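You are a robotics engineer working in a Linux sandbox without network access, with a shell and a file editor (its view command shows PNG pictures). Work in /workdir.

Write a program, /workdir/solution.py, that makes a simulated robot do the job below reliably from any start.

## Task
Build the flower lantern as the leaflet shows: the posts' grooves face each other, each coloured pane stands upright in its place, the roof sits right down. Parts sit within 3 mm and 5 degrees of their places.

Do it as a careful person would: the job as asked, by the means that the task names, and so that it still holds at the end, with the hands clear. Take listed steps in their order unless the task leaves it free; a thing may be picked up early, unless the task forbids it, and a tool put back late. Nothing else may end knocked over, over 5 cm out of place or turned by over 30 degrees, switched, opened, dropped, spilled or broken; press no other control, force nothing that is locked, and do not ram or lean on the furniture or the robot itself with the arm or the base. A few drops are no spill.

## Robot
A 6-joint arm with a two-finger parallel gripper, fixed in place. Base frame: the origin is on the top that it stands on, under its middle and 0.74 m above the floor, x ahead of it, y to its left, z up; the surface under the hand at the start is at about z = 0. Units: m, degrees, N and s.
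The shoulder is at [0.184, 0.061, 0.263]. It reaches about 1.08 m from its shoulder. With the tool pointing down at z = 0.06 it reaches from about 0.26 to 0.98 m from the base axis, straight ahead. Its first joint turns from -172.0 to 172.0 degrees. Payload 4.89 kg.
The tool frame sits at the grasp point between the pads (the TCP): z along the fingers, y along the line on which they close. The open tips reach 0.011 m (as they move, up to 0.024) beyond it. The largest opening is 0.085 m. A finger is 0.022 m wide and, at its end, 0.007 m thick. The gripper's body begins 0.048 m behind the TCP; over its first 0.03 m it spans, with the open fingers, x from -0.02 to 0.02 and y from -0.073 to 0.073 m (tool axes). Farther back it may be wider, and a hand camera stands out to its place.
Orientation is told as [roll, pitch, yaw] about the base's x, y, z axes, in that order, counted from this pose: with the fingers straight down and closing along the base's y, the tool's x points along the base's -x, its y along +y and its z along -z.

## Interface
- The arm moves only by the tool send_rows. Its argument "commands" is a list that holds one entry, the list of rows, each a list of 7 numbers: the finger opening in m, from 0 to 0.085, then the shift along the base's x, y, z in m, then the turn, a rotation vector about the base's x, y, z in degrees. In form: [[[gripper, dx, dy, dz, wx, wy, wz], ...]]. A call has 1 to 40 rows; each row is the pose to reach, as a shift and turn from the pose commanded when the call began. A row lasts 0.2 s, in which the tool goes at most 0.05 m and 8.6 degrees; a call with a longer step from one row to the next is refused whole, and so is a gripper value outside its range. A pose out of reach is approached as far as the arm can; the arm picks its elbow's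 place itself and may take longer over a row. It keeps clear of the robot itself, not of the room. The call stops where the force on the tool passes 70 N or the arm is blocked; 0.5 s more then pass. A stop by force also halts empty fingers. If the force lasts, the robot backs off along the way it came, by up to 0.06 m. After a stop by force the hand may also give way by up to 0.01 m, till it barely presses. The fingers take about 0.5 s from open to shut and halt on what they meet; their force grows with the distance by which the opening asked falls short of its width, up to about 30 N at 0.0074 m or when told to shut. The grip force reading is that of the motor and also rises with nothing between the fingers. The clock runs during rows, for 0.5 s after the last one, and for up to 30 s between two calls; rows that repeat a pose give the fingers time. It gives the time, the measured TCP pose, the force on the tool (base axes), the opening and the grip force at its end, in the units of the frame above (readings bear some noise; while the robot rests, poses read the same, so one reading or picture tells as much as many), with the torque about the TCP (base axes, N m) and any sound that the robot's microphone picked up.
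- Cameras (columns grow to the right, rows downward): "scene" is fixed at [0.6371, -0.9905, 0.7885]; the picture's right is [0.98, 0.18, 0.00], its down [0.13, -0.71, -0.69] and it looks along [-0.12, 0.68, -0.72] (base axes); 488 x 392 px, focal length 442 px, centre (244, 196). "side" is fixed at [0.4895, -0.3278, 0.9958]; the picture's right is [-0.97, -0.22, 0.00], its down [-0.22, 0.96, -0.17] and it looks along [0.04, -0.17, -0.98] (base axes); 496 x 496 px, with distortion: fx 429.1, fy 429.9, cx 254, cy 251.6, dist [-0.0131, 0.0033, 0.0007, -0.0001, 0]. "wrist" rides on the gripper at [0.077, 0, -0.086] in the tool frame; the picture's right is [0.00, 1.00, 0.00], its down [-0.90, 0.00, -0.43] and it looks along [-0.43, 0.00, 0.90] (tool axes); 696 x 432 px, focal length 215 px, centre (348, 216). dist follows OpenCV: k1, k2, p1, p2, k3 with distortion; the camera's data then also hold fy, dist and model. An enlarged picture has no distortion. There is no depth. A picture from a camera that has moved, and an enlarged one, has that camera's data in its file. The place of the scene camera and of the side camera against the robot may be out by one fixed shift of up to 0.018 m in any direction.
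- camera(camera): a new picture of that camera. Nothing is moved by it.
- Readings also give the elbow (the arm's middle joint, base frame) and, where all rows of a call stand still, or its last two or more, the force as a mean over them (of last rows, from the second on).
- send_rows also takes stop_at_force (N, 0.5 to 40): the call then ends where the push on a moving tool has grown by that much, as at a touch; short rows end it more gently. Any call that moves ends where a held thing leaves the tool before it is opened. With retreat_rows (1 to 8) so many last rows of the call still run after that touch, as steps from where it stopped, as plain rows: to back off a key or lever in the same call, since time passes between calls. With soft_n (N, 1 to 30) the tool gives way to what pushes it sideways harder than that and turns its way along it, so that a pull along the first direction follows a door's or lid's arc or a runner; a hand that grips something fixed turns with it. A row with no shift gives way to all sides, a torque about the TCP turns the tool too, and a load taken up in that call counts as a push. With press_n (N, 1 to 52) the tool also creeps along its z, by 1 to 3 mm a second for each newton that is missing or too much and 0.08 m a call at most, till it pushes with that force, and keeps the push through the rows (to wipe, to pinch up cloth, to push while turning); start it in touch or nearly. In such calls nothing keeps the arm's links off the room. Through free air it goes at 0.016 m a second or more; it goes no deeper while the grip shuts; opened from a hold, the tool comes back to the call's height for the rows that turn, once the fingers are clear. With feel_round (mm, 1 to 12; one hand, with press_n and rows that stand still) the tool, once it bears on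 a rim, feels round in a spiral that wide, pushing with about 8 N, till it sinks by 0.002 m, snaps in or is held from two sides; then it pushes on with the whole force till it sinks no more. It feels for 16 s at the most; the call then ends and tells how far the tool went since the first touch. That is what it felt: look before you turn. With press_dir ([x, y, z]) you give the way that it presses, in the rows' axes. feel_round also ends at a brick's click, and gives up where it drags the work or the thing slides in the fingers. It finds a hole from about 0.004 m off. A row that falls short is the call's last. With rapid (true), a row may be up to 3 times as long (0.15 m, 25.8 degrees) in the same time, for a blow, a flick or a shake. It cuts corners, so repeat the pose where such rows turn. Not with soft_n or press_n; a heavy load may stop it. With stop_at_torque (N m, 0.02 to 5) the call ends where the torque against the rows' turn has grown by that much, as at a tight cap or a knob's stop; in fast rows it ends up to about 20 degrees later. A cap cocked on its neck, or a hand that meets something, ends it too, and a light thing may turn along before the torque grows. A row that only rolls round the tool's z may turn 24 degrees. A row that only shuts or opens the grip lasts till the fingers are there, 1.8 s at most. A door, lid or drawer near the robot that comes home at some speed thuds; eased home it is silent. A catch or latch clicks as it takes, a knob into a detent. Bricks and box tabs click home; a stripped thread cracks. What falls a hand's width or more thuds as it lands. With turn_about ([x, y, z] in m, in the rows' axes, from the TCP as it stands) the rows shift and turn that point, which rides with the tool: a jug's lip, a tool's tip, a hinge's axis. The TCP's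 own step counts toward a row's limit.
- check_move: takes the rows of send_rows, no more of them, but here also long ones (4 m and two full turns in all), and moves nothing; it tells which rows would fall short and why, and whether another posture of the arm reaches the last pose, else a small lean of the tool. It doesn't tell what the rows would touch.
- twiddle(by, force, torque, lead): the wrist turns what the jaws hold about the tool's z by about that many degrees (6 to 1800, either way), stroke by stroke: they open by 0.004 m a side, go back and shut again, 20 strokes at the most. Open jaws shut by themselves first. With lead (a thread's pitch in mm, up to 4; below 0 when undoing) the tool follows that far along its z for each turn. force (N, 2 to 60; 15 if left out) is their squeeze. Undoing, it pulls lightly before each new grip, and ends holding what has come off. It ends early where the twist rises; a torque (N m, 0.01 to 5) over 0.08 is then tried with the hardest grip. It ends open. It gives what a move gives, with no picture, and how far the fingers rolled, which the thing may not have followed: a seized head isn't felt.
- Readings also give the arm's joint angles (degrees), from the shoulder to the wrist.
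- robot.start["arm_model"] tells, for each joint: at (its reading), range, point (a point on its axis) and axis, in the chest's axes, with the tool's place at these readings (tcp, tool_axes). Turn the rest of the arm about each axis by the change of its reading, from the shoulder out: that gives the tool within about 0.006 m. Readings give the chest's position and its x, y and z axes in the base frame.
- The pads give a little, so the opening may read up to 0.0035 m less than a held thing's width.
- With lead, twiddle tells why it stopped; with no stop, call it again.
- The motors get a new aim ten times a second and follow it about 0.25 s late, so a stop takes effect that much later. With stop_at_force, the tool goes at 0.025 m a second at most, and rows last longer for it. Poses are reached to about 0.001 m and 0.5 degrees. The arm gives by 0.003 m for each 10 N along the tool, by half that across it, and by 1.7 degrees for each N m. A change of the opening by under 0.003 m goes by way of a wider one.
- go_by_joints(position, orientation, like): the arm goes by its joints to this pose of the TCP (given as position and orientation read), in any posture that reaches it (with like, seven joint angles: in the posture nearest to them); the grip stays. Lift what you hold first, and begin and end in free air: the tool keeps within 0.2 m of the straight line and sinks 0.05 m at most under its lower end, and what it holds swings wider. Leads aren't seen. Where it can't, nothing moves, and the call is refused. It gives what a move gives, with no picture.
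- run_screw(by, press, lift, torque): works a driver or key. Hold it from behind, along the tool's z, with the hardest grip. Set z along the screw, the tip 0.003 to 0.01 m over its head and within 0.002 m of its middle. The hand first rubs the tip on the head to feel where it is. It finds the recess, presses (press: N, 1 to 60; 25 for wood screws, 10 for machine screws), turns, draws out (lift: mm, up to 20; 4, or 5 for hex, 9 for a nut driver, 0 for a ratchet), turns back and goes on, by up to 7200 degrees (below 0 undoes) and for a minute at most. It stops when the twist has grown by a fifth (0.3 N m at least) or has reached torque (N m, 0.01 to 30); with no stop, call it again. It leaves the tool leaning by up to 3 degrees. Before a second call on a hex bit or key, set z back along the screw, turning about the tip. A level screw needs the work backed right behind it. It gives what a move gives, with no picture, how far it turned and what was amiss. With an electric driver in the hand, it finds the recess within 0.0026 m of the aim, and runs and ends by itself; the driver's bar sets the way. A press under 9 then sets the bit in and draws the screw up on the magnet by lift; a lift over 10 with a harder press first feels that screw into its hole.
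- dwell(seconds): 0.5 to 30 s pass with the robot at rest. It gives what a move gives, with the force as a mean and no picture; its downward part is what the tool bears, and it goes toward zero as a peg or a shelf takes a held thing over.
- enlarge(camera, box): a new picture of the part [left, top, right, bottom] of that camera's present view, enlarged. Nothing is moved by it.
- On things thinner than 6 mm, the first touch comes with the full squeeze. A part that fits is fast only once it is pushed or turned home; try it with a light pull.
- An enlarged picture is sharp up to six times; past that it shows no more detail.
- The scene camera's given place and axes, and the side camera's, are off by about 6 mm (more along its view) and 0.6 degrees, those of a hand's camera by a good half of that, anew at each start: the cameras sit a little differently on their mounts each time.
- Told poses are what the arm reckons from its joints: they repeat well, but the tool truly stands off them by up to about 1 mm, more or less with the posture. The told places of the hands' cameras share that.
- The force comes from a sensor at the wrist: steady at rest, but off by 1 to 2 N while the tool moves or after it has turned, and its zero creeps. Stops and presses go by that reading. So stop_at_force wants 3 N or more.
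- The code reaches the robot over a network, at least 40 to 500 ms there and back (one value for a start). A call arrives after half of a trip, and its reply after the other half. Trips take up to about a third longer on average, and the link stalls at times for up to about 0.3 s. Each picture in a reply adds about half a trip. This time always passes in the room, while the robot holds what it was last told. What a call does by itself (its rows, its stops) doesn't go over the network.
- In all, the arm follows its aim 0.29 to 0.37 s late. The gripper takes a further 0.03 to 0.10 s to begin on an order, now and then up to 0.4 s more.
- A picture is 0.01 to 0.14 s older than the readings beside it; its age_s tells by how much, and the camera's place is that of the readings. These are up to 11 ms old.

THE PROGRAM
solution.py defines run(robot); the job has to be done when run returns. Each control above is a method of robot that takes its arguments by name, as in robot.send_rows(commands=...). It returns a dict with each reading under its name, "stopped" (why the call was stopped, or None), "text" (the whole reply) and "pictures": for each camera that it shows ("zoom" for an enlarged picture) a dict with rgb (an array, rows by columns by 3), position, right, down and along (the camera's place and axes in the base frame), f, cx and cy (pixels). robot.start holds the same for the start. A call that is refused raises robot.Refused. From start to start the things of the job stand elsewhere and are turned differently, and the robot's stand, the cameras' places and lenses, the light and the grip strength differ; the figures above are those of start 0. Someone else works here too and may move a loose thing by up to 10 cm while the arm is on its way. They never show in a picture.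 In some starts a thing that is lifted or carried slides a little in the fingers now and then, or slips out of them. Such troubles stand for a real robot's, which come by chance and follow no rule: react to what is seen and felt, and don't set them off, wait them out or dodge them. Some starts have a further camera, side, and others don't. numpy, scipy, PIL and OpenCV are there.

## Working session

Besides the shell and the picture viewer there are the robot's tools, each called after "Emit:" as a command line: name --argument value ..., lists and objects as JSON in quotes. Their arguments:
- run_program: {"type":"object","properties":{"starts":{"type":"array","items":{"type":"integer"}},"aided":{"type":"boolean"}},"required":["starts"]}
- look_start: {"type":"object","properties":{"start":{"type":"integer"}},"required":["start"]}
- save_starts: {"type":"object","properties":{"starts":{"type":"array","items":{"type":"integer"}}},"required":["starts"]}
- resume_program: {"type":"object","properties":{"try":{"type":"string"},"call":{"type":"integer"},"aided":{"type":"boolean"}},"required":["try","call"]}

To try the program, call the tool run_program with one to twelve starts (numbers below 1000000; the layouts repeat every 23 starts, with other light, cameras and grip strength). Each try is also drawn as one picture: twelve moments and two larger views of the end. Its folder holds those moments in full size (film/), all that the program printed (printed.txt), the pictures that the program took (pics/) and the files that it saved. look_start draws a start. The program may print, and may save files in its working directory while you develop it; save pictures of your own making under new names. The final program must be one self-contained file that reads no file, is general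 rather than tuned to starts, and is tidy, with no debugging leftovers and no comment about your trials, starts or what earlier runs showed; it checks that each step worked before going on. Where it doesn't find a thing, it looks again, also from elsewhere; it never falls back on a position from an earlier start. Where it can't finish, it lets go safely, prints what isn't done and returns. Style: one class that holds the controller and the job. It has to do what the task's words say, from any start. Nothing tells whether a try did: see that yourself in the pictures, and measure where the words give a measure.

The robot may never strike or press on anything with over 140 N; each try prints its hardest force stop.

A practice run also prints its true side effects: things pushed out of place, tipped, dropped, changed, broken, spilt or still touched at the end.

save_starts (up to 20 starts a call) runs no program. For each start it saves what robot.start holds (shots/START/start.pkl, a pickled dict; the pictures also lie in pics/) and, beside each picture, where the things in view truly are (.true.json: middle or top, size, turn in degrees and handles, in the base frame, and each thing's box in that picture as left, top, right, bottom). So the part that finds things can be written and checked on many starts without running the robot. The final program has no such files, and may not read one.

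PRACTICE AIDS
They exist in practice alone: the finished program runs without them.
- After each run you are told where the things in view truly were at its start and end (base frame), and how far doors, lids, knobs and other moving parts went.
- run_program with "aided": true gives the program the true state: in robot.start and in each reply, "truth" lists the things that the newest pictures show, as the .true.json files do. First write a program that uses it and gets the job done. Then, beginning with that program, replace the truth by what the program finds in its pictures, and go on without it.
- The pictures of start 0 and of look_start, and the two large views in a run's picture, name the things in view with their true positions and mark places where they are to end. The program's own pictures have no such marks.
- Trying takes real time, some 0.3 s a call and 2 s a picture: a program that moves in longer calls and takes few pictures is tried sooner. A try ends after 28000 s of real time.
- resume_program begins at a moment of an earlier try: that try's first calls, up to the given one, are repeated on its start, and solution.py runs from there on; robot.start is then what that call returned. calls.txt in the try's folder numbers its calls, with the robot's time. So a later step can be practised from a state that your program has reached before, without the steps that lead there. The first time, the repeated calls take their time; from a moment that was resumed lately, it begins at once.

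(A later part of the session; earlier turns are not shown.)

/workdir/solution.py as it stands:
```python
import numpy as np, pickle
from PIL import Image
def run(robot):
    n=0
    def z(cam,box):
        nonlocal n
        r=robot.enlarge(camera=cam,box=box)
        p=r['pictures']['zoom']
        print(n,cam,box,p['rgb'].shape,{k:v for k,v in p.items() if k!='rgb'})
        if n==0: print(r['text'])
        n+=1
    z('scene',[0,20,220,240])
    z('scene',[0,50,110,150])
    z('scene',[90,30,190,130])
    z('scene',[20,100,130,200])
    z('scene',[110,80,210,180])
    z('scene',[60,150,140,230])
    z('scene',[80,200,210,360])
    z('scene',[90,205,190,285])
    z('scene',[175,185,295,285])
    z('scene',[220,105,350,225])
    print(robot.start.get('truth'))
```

Emit:
run_program --starts '[2]' --aided true

```text
start 2: the program ran to its end; ended at 3 s after 10 calls; force stops 0; side effects: none; picture: runs/004_start2/film.png
truly, at the start (base frame, m): lantern post middle [0.264, -0.393, 0.08], turned 45.0 degrees; lantern post middle [0.307, -0.436, 0.08], turned -45.0 degrees; lantern post middle [0.31, -0.347, 0.08], turned -135.0 degrees; lantern post middle [0.353, -0.39, 0.08], turned 135.0 degrees; pink flower pane middle [0.646, -0.634, 0.067], turned -45.0 degrees; yellow flower pane middle [0.568, -0.711, 0.067], turned -45.0 degrees; green flower pane middle [0.685, -0.595, 0.067], turned -45.0 degrees; blue flower pane middle [0.607, -0.672, 0.067], turned -45.0 degrees; battery candle middle [0.62, -0.476, 0.033], turned -87.0 degrees; lantern roof middle [0.446, -0.346, 0.038], turned -45.0 degrees; lantern base middle [0.455, -0.535, 0.029], turned -45.0 degrees; lantern work board middle [0.494, -0.496, 0.017], turned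 -45.0 degrees
truly, at the end (base frame, m): lantern post middle [0.264, -0.393, 0.08], turned 45.0 degrees; lantern post middle [0.307, -0.436, 0.08], turned -45.0 degrees; lantern post middle [0.31, -0.347, 0.08], turned -135.0 degrees; lantern post middle [0.353, -0.39, 0.08], turned 135.0 degrees; pink flower pane middle [0.646, -0.634, 0.067], turned -45.0 degrees; yellow flower pane middle [0.568, -0.711, 0.067], turned -45.0 degrees; green flower pane middle [0.685, -0.595, 0.067], turned -45.0 degrees; blue flower pane middle [0.607, -0.672, 0.067], turned -45.0 degrees; battery candle middle [0.62, -0.476, 0.033], turned -87.0 degrees; lantern roof middle [0.446, -0.346, 0.038], turned -45.0 degrees; lantern base middle [0.455, -0.535, 0.029], turned -45.0 degrees; lantern work board middle [0.494, -0.496, 0.017], turned -45.0 degrees
-0.1203, -0.9927,  0.    ]), 'down': array([-0.5499,  0.0667, -0.8326]), 'along': array([ 0.8265, -0.1002, -0.5539]), 'f': 2627.9, 'cx': 751.5, 'cy': -43.1, 'age_s': 0.092}
8 scene [175, 185, 295, 285] (392, 488, 3) {'position': array([-0.248 , -0.463 ,  0.6005]), 'right': array([-0.1203, -0.9927,  0.    ]), 'down': array([-0.5499,  0.0667, -0.8326]), 'along': array([ 0.8265, -0.1002, -0.5539]), 'f': 2110.9, 'cx': 279.3, 'cy': 43.1, 'age_s': 0.08}
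9 scene [220, 105, 350, 225] (392, 488, 3) {'position': array([-0.248 , -0.463 ,  0.6005]), 'right': array([-0.1203, -0.9927,  0.    ]), 'down': array([-0.5499,  0.0667, -0.8326]), 'along': array([ 0.8265, -0.1002, -0.5539]), 'f': 1759.1, 'cx': 110.1, 'cy': 297.3, 'age_s': 0.115}
[{'name': 'lantern post', 'centre': [0.264, -0.393, 0.08], 'size': [0.016, 0.016, 0.135], 'yaw': 45.0, 'tilt': 0, 'foot_top_z': [0.012, 0.147]}, {'name': 'lantern post', 'centre': [0.307, -0.436, 0.08], 'size': [0.016, 0.016, 0.135], 'yaw': -45.0, 'tilt': 0, 'foot_top_z': [0.012, 0.147]}, {'name': 'lantern post', 'centre': [0.31, -0.347, 0.08], 'size': [0.016, 0.016, 0.135], 'yaw': -135.0, 'tilt': 0, 'foot_top_z': [0.012, 0.147]}, {'name': 'lantern post', 'centre': [0.353, -0.39, 0.08], 'size': [0.016, 0.016, 0.135], 'yaw': 135.0, 'tilt': 0, 'foot_top_z': [0.012, 0.147]}, {'name': 'pink flower pane', 'centre': [0.646, -0.634, 0.067], 'size': [0.078, 0.003, 0.109], 'yaw': -45.0, 'tilt': 0, 'foot_top_z': [0.012, 0.121]}, {'name': 'yellow flower pane', 'centre': [0.568, -0.711, 0.067], 'size': [0.078, 0.003, 0.109], 'yaw': -45.0, 'tilt': 0, 'foot_top_z': [0.012, 0.121]}, {'name': 'green flower pane', 'centre': [0.685, -0.595, 0.067], 'size': [0.078, 0.003, 0.109], 'yaw': -45.0, 'tilt': 0, 'foot_top_z': [0.012, 0.121]}, {'name': 'blue flower pane', 'centre': [0.607, -0.672, 0.067], 'size': [0.078, 0.003, 0.109], 'yaw': -45.0, 'tilt': 0, 'foot_top_z': [0.012, 0.121]}, {'name': 'battery candle', 'centre': [0.62, -0.476, 0.033], 'size': [0.038, 0.038, 0.047], 'yaw': -87.0, 'tilt': 0, 'foot_top_z': [0.009, 0.056]}, {'name': 'lantern roof', 'centre': [0.446, -0.346, 0.038], 'size': [0.122, 0.122, 0.058], 'yaw': -45.0, 'tilt': 0, 'foot_top_z': [0.009, 0.067]}, {'name': 'lantern base', 'centre': [0.455, -0.535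, 0.029], 'size': [0.132, 0.132, 0.039], 'yaw': -45.0, 'tilt': 0, 'foot_top_z': [0.009, 0.048]}, {'name': 'lantern work board', 'centre': [0.494, -0.496, 0.017], 'size': [0.6, 0.3, 0.033], 'yaw': -45.0, 'tilt': 0, 'foot_top_z': [0.0, 0.033]}]
```

```bash
cd /workdir; ls -R runs/004_start2; head -c 2500 runs/004_start2/printed.txt; cat runs/004_start2/calls.txt; cat > mont.py <<'E'
import sys
from PIL import Image, ImageDraw
def mont(files,out,cols=4,scale=1.0):
    ims=[Image.open(f).convert('RGB') for f in files]
    ims=[i.resize((int(i.width*scale),int(i.height*scale)),Image.LANCZOS) for i in ims]
    w=max(i.width for i in ims);h=max(i.height for i in ims)
    rows=(len(ims)+cols-1)//cols
    W=Image.new('RGB',(cols*w,rows*h))
    for k,(i,f) in enumerate(zip(ims,files)):
        ImageDraw.Draw(i).text((3,3),'/'.join(f.split('/')[-3:]),fill=(255,0,0))
        W.paste(i,((k%cols)*w,(k//cols)*h))
    W.save(out)
if __name__=='__main__':
    mont(sys.argv[4:],sys.argv[1],int(sys.argv[2]),float(sys.argv[3]))
E
python3 mont.py /tmp/a.png 4 1 runs/004_start2/pics/*zoom*.png
```

```text
runs/004_start2:
calls.txt
film
film.png
pics
printed.txt
solution.py

runs/004_start2/film:
00_0s.png
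01_0s.png
02_0s.png
03_0s.png
04_0s.png
05_0s.png
06_3s.png
07_3s.png
08_3s.png
09_3s.png
10_3s.png
11_3s.png

runs/004_start2/pics:
000_scene.json
000_scene.png
000_side.json
000_side.png
000_wrist.json
000_wrist.png
001_zoom.json
001_zoom.png
002_zoom.json
002_zoom.png
003_zoom.json
003_zoom.png
004_zoom.json
004_zoom.png
005_zoom.json
005_zoom.png
006_zoom.json
006_zoom.png
007_zoom.json
007_zoom.png
008_zoom.json
008_zoom.png
009_zoom.json
009_zoom.png
010_zoom.json
010_zoom.png
0 scene [0, 20, 220, 240] (392, 488, 3) {'position': array([-0.248 , -0.463 ,  0.6005]), 'right': array([-0.1203, -0.9927,  0.    ]), 'down': array([-0.5499,  0.0667, -0.8326]), 'along': array([ 0.8265, -0.1002, -0.5539]), 'f': 959.5, 'cx': 434.8, 'cy': 313.6, 'age_s': 0.075}
1.78 times; it has an f, cx and cy of its own
1 scene [0, 50, 110, 150] (392, 488, 3) {'position': array([-0.248 , -0.463 ,  0.6005]), 'right': array([-0.1203, -0.9927,  0.    ]), 'down': array([-0.5499,  0.0667, -0.8326]), 'along': array([ 0.8265, -0.1002, -0.5539]), 'f': 2110.9, 'cx': 956.5, 'cy': 572.3, 'age_s': 0.119}
2 scene [90, 30, 190, 130] (392, 488, 3) {'position': array([-0.248 , -0.463 ,  0.6005]), 'right': array([-0.1203, -0.9927,  0.    ]), 'down': array([-0.5499,  0.0667, -0.8326]), 'along': array([ 0.8265, -0.1002, -0.5539]), 'f': 2110.9, 'cx': 651.7, 'cy': 650.7, 'age_s': 0.117}
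3 scene [20, 100, 130, 200] (392, 488, 3) {'position': array([-0.248 , -0.463 ,  0.6005]), 'right': array([-0.1203, -0.9927,  0.    ]), 'down': array([-0.5499,  0.0667, -0.8326]), 'along': array([ 0.8265, -0.1002, -0.5539]), 'f': 2110.9, 'cx': 906.5, 'cy': 376.3, 'age_s': 0.095}
4 scene [110, 80, 210, 180] (392, 488, 3) {'position': array([-0.248 , -0.463 ,  0.6005]), 'right': array([-0.1203, -0.9927,  0.    ]), 'down': array([-0.5499,  0.0667, -0.8326]), 'along': array([ 0.8265, -0.1002, -0.5539]), 'f': 2110.9, 'cx': 573.3, 'cy': 454.7, 'age_s': 0.073}
5 scene [60, 150, 140, 230] (392, 488, 3) {'position': array([-0.248 , -0.463 ,  0.6005]), 'right': array([-0.1203, -0.9927,  0.    ]), 'down': array([-0.5499,  0.0667, -0.8326]), 'along': array([ 0.8265, -0.1002, -0.5539]), 'f': 2638.7, 'cx': 949.6, 'cy': 225.4, 'age_s': 0.06}
6 scene [80, 200, 210, 360] (392, 488, 3) {'position': array([-0.248 , -0.463 ,  0.6005]), 'right': array([-0.1203, -0.9927,  0.    ]), 'down': array([-0.5499,  0.0667, -0.8326]), 'along': array([ 0.8265, -0.1002, -0.5539]), 'f': 1319.3, 'cx': 486.6, 'cy': -9.8, 'age_s': 0.058}
7 scene [90, 205, 190, 285] (392, 488, 3) {'position': array([-0.248 , -0.463 ,  0.6005]), 'right': array([-0.1203, -0.9927,  0.    ]), 'down': array([-0.5499,  0.0667, -0.8326]), 'along': array([ 0.8265, -0.1002, -0.5539]), 'f': 2627.9, 'cx': 751.5, 'cy': -43.1, 'age_s': 0.092}
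8 scene [175, 185, 295, 285] (392, 488, 3) {'position': array([-0.248 , -0.463 ,  0.6005]), 'right': array([-0.1203, -0.9927,  0.    ]), 'down': array([-0.5499,  0.0667, -0.8326]), 'along': array([ 0.8265, -0.1002, -0.55391 0.1 s enlarge
2 0.4 s enlarge
3 0.8 s enlarge
4 1.1 s enlarge
5 1.4 s enlarge
6 1.7 s enlarge
7 2.0 s enlarge
8 2.3 s enlarge
9 2.7 s enlarge
10 3.0 s enlarge
```

View /tmp/a.png

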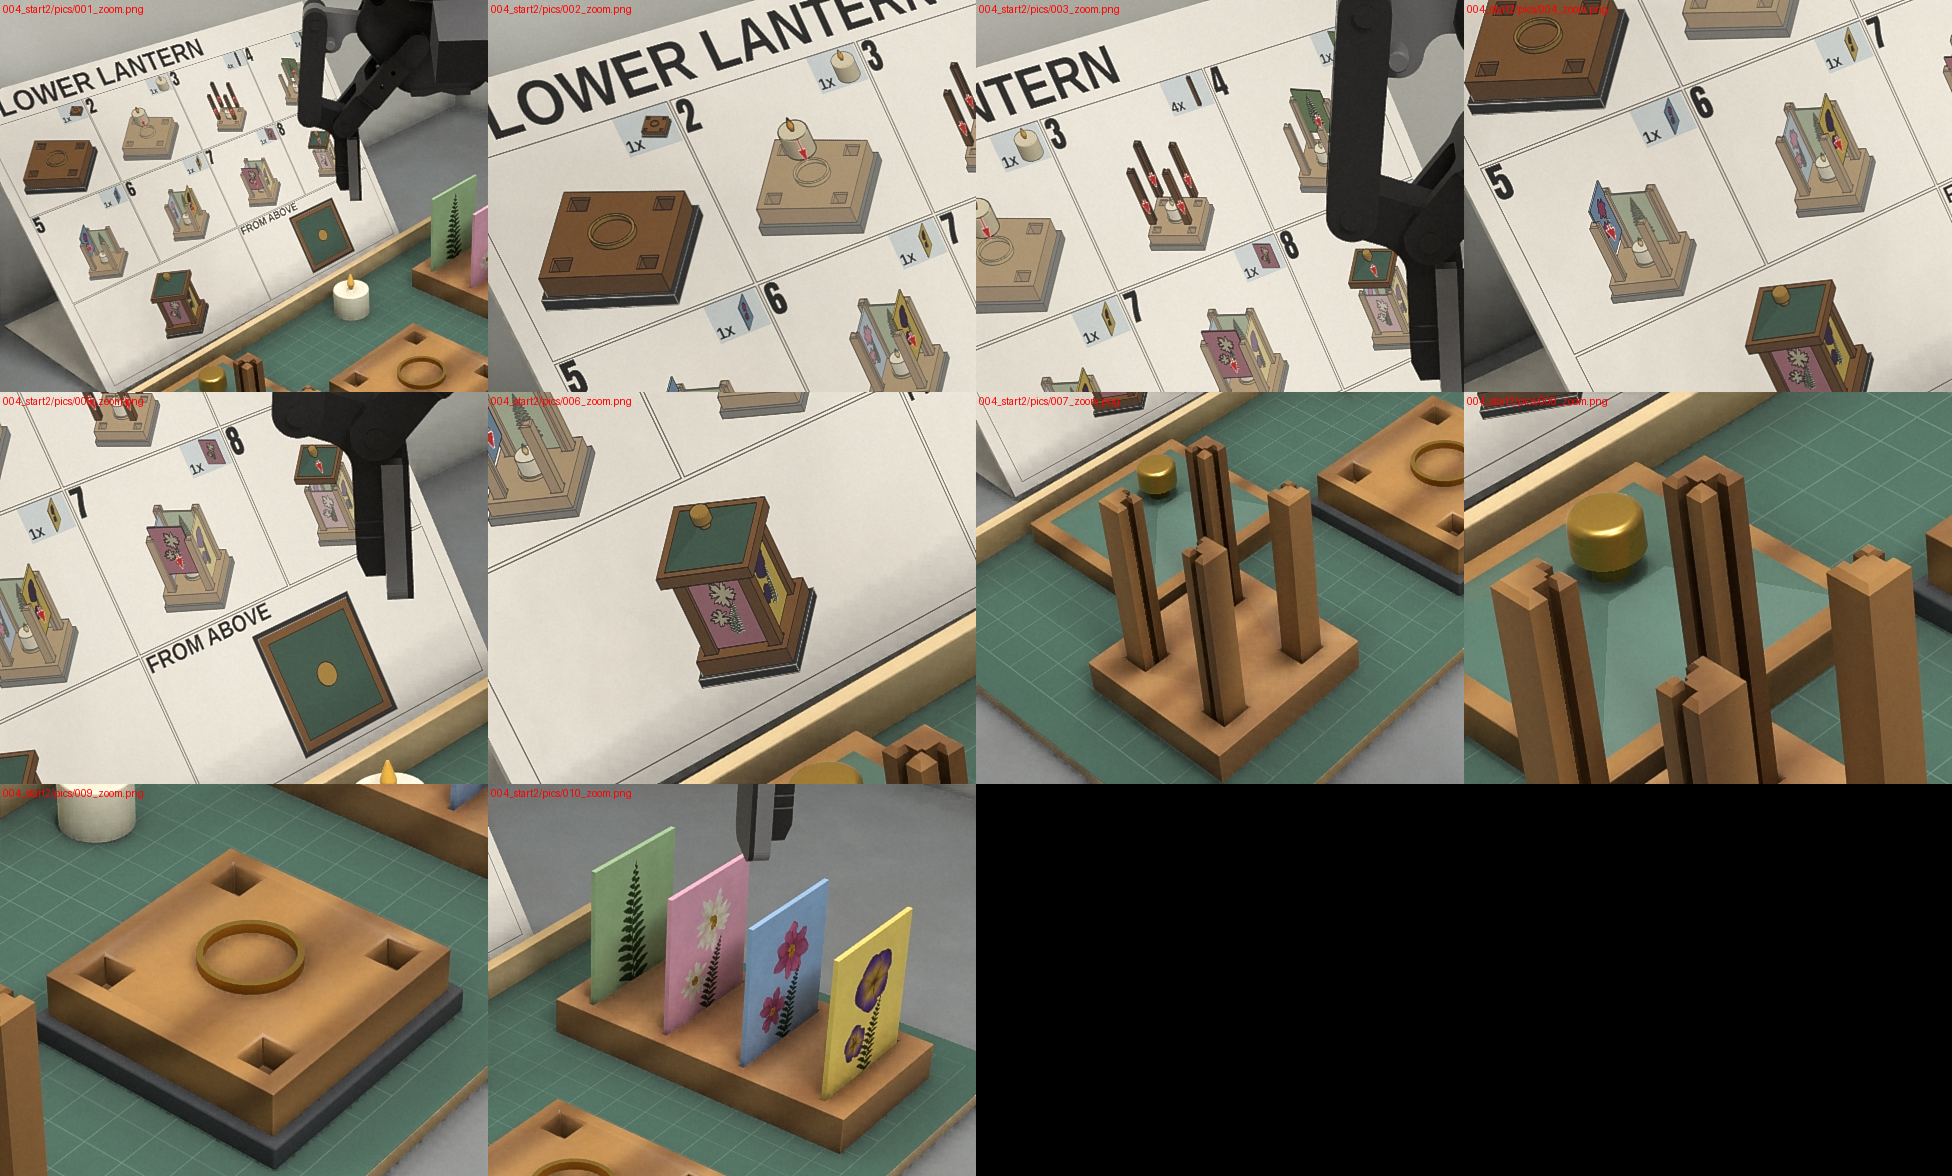

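View /workdir/runs/004_start2/film.png

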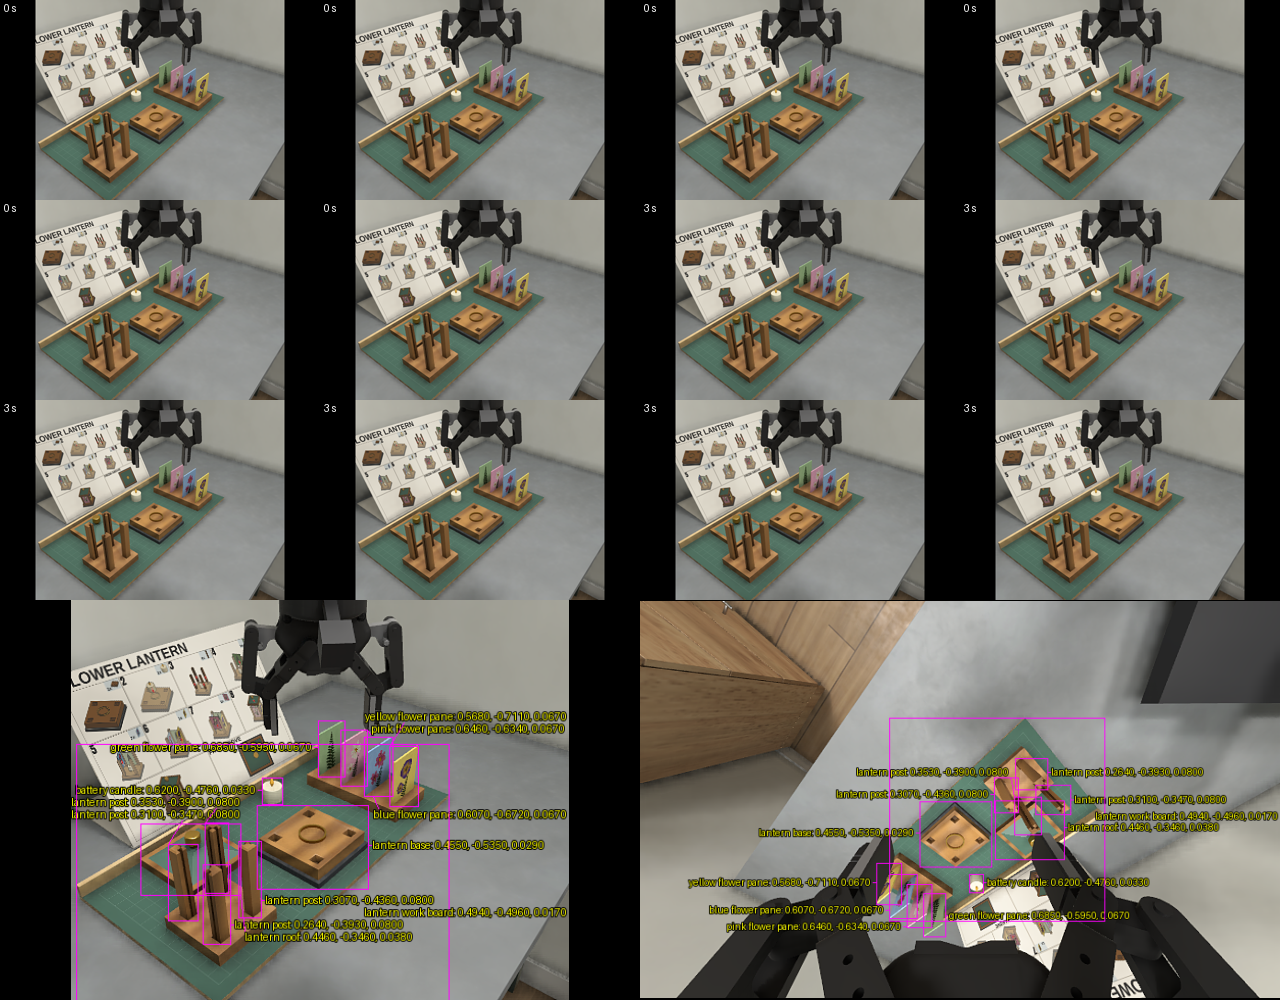

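```bash
cd /workdir; mkdir -p dev; cat > dev/core.py <<'E'
import numpy as np, pickle, time
from scipy.spatial.transform import Rotation as Rot
DOWN=np.diag([-1.,1.,-1.])
def rz(a): return Rot.from_euler('z',a,degrees=True).as_matrix()
def tool(yaw,pitch=0,roll=0): return Rot.from_euler('xyz',[roll,pitch,yaw],degrees=True).as_matrix()@DOWN
class Arm:
    def __init__(s,robot):
        s.r=robot; s.take(robot.start); s.cp=s.p.copy(); s.cR=s.R.copy(); s.g=0.085; s.log=[]
    def take(s,r):
        s.last=r
        s.p=np.array(r['position']); s.R=Rot.from_euler('xyz',r['orientation'],degrees=True).as_matrix()@DOWN
        s.f=np.array(r['ft_force']); s.w=r['gripper_width']
    def go(s,p=None,R=None,g=None,v=0.04,w=8,hold=0,say=True,**kw):
        p=s.cp if p is None else np.array(p,float); R=s.cR if R is None else R
        if g is not None: s.g=g
        d=p-s.cp; rv=Rot.from_matrix(R@s.cR.T).as_rotvec(degrees=True)
        n=int(max(1,np.ceil(np.linalg.norm(d)/v),np.ceil(np.linalg.norm(rv)/w)))
        rows=[[s.g,*(d*k/n),*(rv*k/n)] for k in list(range(1,n+1))+[n]*hold]
        t=time.time()
        r=s.r.send_rows(commands=[[[float(x) for x in q] for q in rows]],**kw)
        s.take(r)
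        s.cp,s.cR=p.copy(),R
        if say: print('go',p.round(4),'err mm',((s.p-p)*1e3).round(1),Rot.from_matrix(s.R@R.T).as_rotvec(degrees=True).round(2),'F',s.f,'T',r['ft_torque'],'w',s.w,r['grasp_force'],r['stopped'],list(r.get('pictures',{})),'t',r['time'],round(time.time()-t,1),r.get('sound',''))
        if r['stopped']:
            print(r['text']); s.cp=s.p.copy()
        return r
    def zoom(s,P,half,tag=''):
        C=s.p+s.R@[.077,0,-.086]
        A=np.array([[0,1,0],[-.9023,0,-.4312],[-.4312,0,.9023]])@s.R.T
        q=A@(np.array(P)-C); u,v=348+215.2*q[0]/q[2],216+215.2*q[1]/q[2]
        h=max(36,215.2*half/q[2]); w=h*696/432
        u=np.clip(u,w,696-w);v=np.clip(v,h,432-h)
        t=time.time()
        r=s.r.enlarge(camera='wrist',box=[int(u-w),int(v-h),int(u+w),int(v+h)])
        print('zoom',tag,r['text'],round(time.time()-t,1))
        s.log.append((tag,s.p.copy(),s.R.copy(),s.w,dict(r['pictures']['zoom'])))
        return r
    def cam(s,tag='',c='wrist'):
        t=time.time()
        r=s.r.camera(camera=c); print('cam',tag,round(time.time()-t,1))
        s.log.append((tag,s.p.copy(),s.R.copy(),s.w,dict(r['pictures'][c]))); return r
    def save(s): pickle.dump(s.log,open('log.pkl','wb'))
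E
cat dev/core.py - > solution.py <<'E'
def run(robot):
    a=Arm(robot)
    O=np.array([0.5614,-0.4287,0]); B=lambda x,y,z:O+rz(-45)@[x,y,z]
    r=a.go(B(0.03,0,.25),tool(-45)); print(r['text'], list(r))
    a.cam('over')
    a.go(hold=2)
    for yaw in(-45,45,-135):
        R=tool(yaw)
        a.go(B(0,0,.2)-R@[.065,0,0],R) if yaw!=-135 else (a.go(B(0,0,.2),tool(-45)),a.go(B(0,0,.2)-R@[.065,0,0],R))
        a.go(B(0,0,.12)-R@[.065,0,0],R,hold=2)
        a.zoom(B(0,0,.043),.075,'base')
        if yaw==-45:
            a.cam('basefull')
            for sx,sy in((1,1),(-1,-1)):
                a.zoom(B(.043*sx,.043*sy,.043),.01,'sock')
    R=tool(-45)
    a.go(B(0,0,.2),R)
    a.go(B(-.205,0,.18)-R@[.07,0,0],R,hold=2)
    a.zoom(B(-.205,0,.147),.055,'posts')
    a.zoom(B(-.175,.03,.147),.01,'post')
    a.go(B(.205,0.04,.2)-R@[.07,0,0],R,hold=2)
    a.zoom(B(.205,0.04,.12),.07,'panes')
    R=tool(-135)
    a.go(B(.205,0.12,.2),R,hold=2)
    a.zoom(B(.205,0.08,.07),.07,'panesback')
    R=tool(-45)
    a.go(B(-.14,0.127,.2)-R@[.07,0,0],R,hold=2)
    a.zoom(B(-.14,0.127,.03),.08,'roof')
    a.go(B(0,-.15,.2),R,hold=2)
    for g in(.085,.05,.03,.016,0):
        a.go(g=g);a.cam('fing');a.zoom(a.p,.04,'fingz')
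    a.save()
E
```

```text
(no output)
```

Emit:
run_program --starts '[0]' --aided true

```text
start 0: the program ran to its end; ended at 46 s after 42 calls; force stops 0; side effects: none; picture: runs/005_start0/film.png
truly, at the start (base frame, m): lantern post middle [0.371, -0.287, 0.08], turned 45.0 degrees; lantern post middle [0.413, -0.33, 0.08], turned -45.0 degrees; lantern post middle [0.416, -0.241, 0.08], turned -135.0 degrees; lantern post middle [0.459, -0.284, 0.08], turned 135.0 degrees; pink flower pane middle [0.752, -0.528, 0.067], turned -45.0 degrees; yellow flower pane middle [0.675, -0.605, 0.067], turned -45.0 degrees; green flower pane middle [0.791, -0.489, 0.067], turned -45.0 degrees; blue flower pane middle [0.713, -0.566, 0.067], turned -45.0 degrees; battery candle middle [0.517, -0.609, 0.024], turned 115.0 degrees; lantern roof middle [0.552, -0.24, 0.038], turned -45.0 degrees; lantern base middle [0.561, -0.429, 0.029], turned -45.0 degrees; lantern work board middle [0.6, -0.39, 0.017], turned -45.0 degrees
truly, at the end (base frame, m): lantern post middle [0.371, -0.287, 0.08], turned 45.0 degrees; lantern post middle [0.413, -0.33, 0.08], turned -45.0 degrees; lantern post middle [0.416, -0.241, 0.08], turned -135.0 degrees; lantern post middle [0.459, -0.284, 0.08], turned 135.0 degrees; pink flower pane middle [0.752, -0.528, 0.067], turned -45.0 degrees; yellow flower pane middle [0.675, -0.605, 0.067], turned -45.0 degrees; green flower pane middle [0.791, -0.489, 0.067], turned -45.0 degrees; blue flower pane middle [0.713, -0.566, 0.067], turned -45.0 degrees; battery candle middle [0.517, -0.609, 0.024], turned 115.0 degrees; lantern roof middle [0.552, -0.24, 0.038], turned -45.0 degrees; lantern base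 middle [0.561, -0.429, 0.029], turned -45.0 degrees; lantern work board middle [0.6, -0.39, 0.017], turned -45.0 degrees
-0.4747  0.12  ] err mm [-0.   0.4  0.2] [ 0.07 -0.21  0.1 ] F [-2.5 -3.5  1.6] T [0.49, -0.34, 0.0] w 0.0852 0.0 None [] t 20.1 1.7 
zoom base 2.05 times; it has an f, cx and cy of its own 0.9
go [ 0.5614 -0.4287  0.2   ] err mm [-0.4 -0.1  0. ] [0.07 0.07 0.  ] F [-1.3 -1.4  0.3] T [0.21, -0.17, 0.0] w 0.0852 0.1 None [] t 23.4 1.9 
go [ 0.4659 -0.3332  0.18  ] err mm [ 0.2 -0.4  0.1] [ 0.07  0.07 -0.1 ] F [-0.9 -1.8  0.3] T [0.26, -0.12, 0.0] w 0.0852 0.0 None [] t 25.4 1.5 
zoom posts 2.02 times; it has an f, cx and cy of its own 0.8
zoom post 6.00 times; it has an f, cx and cy of its own 0.6
go [ 0.7841 -0.5949  0.2   ] err mm [-22.5  18.8  -2.3] [-0.07 -0.07 -0.1 ] F [-0.8 -1.5  0.2] T [0.2, -0.1, 0.0] w 0.0852 0.0 None [] t 28.7 3.0 
zoom panes 2.34 times; it has an f, cx and cy of its own 1.1
go [ 0.7912 -0.4888  0.2   ] err mm [-22.9  18.5  -2. ] [-0.07  0.07  0.1 ] F [-2.4 -3.6  1.8] T [0.5, -0.33, 0.0] w 0.0852 0.0 None [] t 32.4 2.4 
zoom panesback 3.46 times; it has an f, cx and cy of its own 0.9
go [ 0.6017 -0.2894  0.2   ] err mm [-22.9  18.1  -1.5] [-0.21 -0.35  0.  ] F [-0.7 -2.2  0.6] T [0.32, -0.1, 0.0] w 0.0852 0.0 None [] t 36.2 3.0 
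zoom roof 3.06 times; it has an f, cx and cy of its own 1.1
go [ 0.4553 -0.5348  0.2   ] err mm [-22.8  18.6  -1.1] [-0.14  0.   -0.  ] F [-1.1 -1.3  0.6] T [0.19, -0.15, 0.0] w 0.0852 0.0 None [] t 39.1 2.1 
go [ 0.4553 -0.5348  0.2   ] err mm [-22.8  18.6  -1.1] [-0.14  0.   -0.  ] F [-1.1 -1.   0.5] T [0.13, -0.15, -0.01] w 0.0852 0.0 None [] t 40.1 0.7 
cam fing 1.0
zoom fingz 2.77 times; it has an f, cx and cy of its own 0.7
go [ 0.4553 -0.5348  0.2   ] err mm [-22.8  18.6  -1.1] [-0.14  0.   -0.  ] F [-0.9 -1.   0.3] T [0.14, -0.11, -0.01] w 0.05 0.2 None [] t 41.5 1.0 
cam fing 1.1
zoom fingz 2.77 times; it has an f, cx and cy of its own 0.6
go [ 0.4553 -0.5348  0.2   ] err mm [-22.8  18.6  -1.1] [-0.14  0.   -0.  ] F [-1.1 -1.3  0.5] T [0.18, -0.14, -0.01] w 0.03 0.0 None [] t 43.0 0.7 
cam fing 0.8
zoom fingz 2.77 times; it has an f, cx and cy of its own 0.7
go [ 0.4553 -0.5348  0.2   ] err mm [-22.8  18.6  -1.1] [-0.14  0.   -0.  ] F [-1.2 -1.3  0.6] T [0.18, -0.15, -0.01] w 0.016 0.1 None [] t 44.4 0.9 
cam fing 0.9
zoom fingz 2.77 times; it has an f, cx and cy of its own 0.8
go [ 0.4553 -0.5348  0.2   ] err mm [-22.8  18.5  -1.1] [-0.14  0.   -0.  ] F [-1.1 -1.6  0.5] T [0.22, -0.13, -0.01] w 0.0 22.5 None [] t 45.9 0.9 
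cam fing 0.9
zoom fingz 2.77 times; it has an f, cx and cy of its own 0.8
```

```bash
cd /workdir; head -42 runs/005_start0/printed.txt; ls runs/005_start0 runs/005_start0/pics | tr '\n' ' '; python3 mont.py /tmp/a.png 3 1 $(ls runs/005_start0/pics/*.png | sed -n 4,15p)
```

```text
go [ 0.5826 -0.4499  0.25  ] err mm [ 0.3  0.5 -0.2] [0.14 0.42 0.1 ] F [-1.5 -1.1  0.7] T [0.13, -0.21, 0.0] w 0.0852 0.0 None [] t 2.0 1.6 
time: 2.0
position: [0.5829, -0.4494, 0.2498]
orientation: [-0.2, 0.4, -44.9]
ft_force: [-1.5, -1.1, 0.7]
ft_torque: [0.13, -0.21, 0.0]
gripper_width: 0.0852
grasp_force: 0.0
joint angles: [-51.8, 29.9, 0.0, 80.9, 110.4, 90.2, -6.9]
elbow: [0.1961, -0.1621, 0.6318]
joints allow a turn about the tool's z of: [180.0, -160.0]
chest position: [-0.0001, 0.0001, 0.2632]
chest axes: [[1.0, 0.0, 0.0], [0.0, 1.0, 0.0], [0.0, 0.0, 1.0]] ['stopped', 'text', 'time', 'position', 'orientation', 'ft_force', 'ft_torque', 'gripper_width', 'grasp_force', 'joint angles', 'elbow', "joints allow a turn about the tool's z of", 'chest position', 'chest axes', 'truth', 'pictures']
cam over 0.9
go [ 0.5826 -0.4499  0.25  ] err mm [0.2 0.3 0. ] [0.07 0.21 0.2 ] F [-1.5 -1.3  0.2] T [0.18, -0.19, 0.01] w 0.0852 0.0 None [] t 3.5 1.0 
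go [ 0.6074 -0.4747  0.2   ] err mm [-0.3 -0.   0.4] [0.21 0.35 0.2 ] F [-1.1 -1.   0.8] T [0.13, -0.15, 0.0] w 0.0852 0.0 None [] t 4.6 0.8 
go [ 0.6074 -0.4747  0.12  ] err mm [-0.1 -0.3 -0.1] [0.07 0.21 0.2 ] F [-1.1 -0.8  0.7] T [0.12, -0.15, 0.01] w 0.0852 0.0 None [] t 6.4 1.2 
zoom base 2.04 times; it has an f, cx and cy of its own 1.3
cam basefull 0.8
zoom sock 6.00 times; it has an f, cx and cy of its own 0.6
zoom sock 6.00 times; it has an f, cx and cy of its own 0.6
go [ 0.6074 -0.3827  0.2   ] err mm [-0.1  0.   0.2] [ 0.28 -0.14 -0.1 ] F [ 1.  1. -1.] T [-0.13, 0.14, 0.0] w 0.0852 0.0 None [] t 10.2 2.0 
go [ 0.6074 -0.3827  0.12  ] err mm [-0.6 -0.2 -0.3] [-0.07 -0.07 -0.2 ] F [ 1.1  1.8 -0.8] T [-0.24, 0.15, 0.01] w 0.0852 0.1 None [] t 11.9 1.1 
zoom base 2.03 times; it has an f, cx and cy of its own 1.2
go [ 0.5614 -0.4287  0.2   ] err mm [-0.1 -0.1  0. ] [-0.07 -0.07  0.  ] F [-0.7 -1.7  0. ] T [0.25, -0.09, 0.0] w 0.0852 0.1 None [] t 15.2 2.5 
go [ 0.5154 -0.4747  0.2   ] err mm [-0.1 -0.2 -0.1] [ 0.07 -0.21 -0.  ] F [-2.4 -3.1  1.4] T [0.43, -0.32, -0.01] w 0.0852 0.2 None [] t 18.3 1.8 
go [ 0.5154 -0.4747  0.12  ] err mm [-0.   0.4  0.2] [ 0.07 -0.21  0.1 ] F [-2.5 -3.5  1.6] T [0.49, -0.34, 0.0] w 0.0852 0.0 None [] t 20.1 1.7 
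zoom base 2.05 times; it has an f, cx and cy of its own 0.9
go [ 0.5614 -0.4287  0.2   ] err mm [-0.4 -0.1  0. ] [0.07 0.07 0.  ] F [-1.3 -1.4  0.3] T [0.21, -0.17, 0.0] w 0.0852 0.1 None [] t 23.4 1.9 
go [ 0.4659 -0.3332  0.18  ] err mm [ 0.2 -0.4  0.1] [ 0.07  0.07 -0.1 ] F [-0.9 -1.8  0.3] T [0.26, -0.12, 0.0] w 0.0852 0.0 None [] t 25.4 1.5 
zoom posts 2.02 times; it has an f, cx and cy of its own 0.8
zoom post 6.00 times; it has an f, cx and cy of its own 0.6
go [ 0.7841 -0.5949  0.2   ] err mm [-22.5  18.8  -2.3] [-0.07 -0.07 -0.1 ] F [-0.8 -1.5  0.2] T [0.2, -0.1, 0.0] w 0.0852 0.0 None [] t 28.7 3.0 
zoom panes 2.34 times; it has an f, cx and cy of its own 1.1
go [ 0.7912 -0.4888  0.2   ] err mm [-22.9  18.5  -2. ] [-0.07  0.07  0.1 ] F [-2.4 -3.6  1.8] T [0.5, -0.33, 0.0] w 0.0852 0.0 None [] t 32.4 2.4 
zoom panesback 3.46 times; it has an f, cx and cy of its own 0.9
go [ 0.6017 -0.2894  0.2   ] err mm [-22.9  18.1  -1.5] [-0.21 -0.35  0.  ] F [-0.7 -2.2  0.6] T [0.32, -0.1, 0.0] w 0.0852 0.0 None [] t 36.2 3.0 
zoom roof 3.06 times; it has an f, cx and cy of its own 1.1
go [ 0.4553 -0.5348  0.2   ] err mm [-22.8  18.6  -1.1] [-0.14  0.   -0.  ] F [-1.1 -1.3  0.6] T [0.19, -0.15, 0.0] w 0.0852 0.0 None [] t 39.1 2.1 
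go [ 0.4553 -0.5348  0.2   ] err mm [-22.8  18.6  -1.1] [-0.14  0.   -0.  ] F [-1.1 -1.   0.5] T [0.13, -0.15, -0.01] w 0.0852 0.0 None [] t 40.1 0.7 
cam fing 1.0
zoom fingz 2.77 times; it has an f, cx and cy of its own 0.7
runs/005_start0: calls.txt film film.png log.pkl pics printed.txt solution.py  runs/005_start0/pics: 000_scene.json 000_scene.png 000_side.json 000_side.png 000_wrist.json 000_wrist.png 002_wrist.json 002_wrist.png 007_zoom.json 007_zoom.png 008_wrist.json 008_wrist.png 009_zoom.json 009_zoom.png 010_zoom.json 010_zoom.png 014_zoom.json 014_zoom.png 019_zoom.json 019_zoom.png 023_zoom.json 023_zoom.png 024_zoom.json 024_zoom.png 027_zoom.json 027_zoom.png 029_zoom.json 029_zoom.png 032_zoom.json 032_zoom.png 035_wrist.json 035_wrist.png 036_zoom.json 036_zoom.png 039_wrist.json 039_wrist.png 040_zoom.json 040_zoom.png 042_wrist.json 042_wrist.png 043_zoom.json 043_zoom.png 045_wrist.json 045_wrist.png 046_zoom.json 046_zoom.png 048_wrist.json 048_wrist.png 049_zoom.json 049_zoom.png 
```

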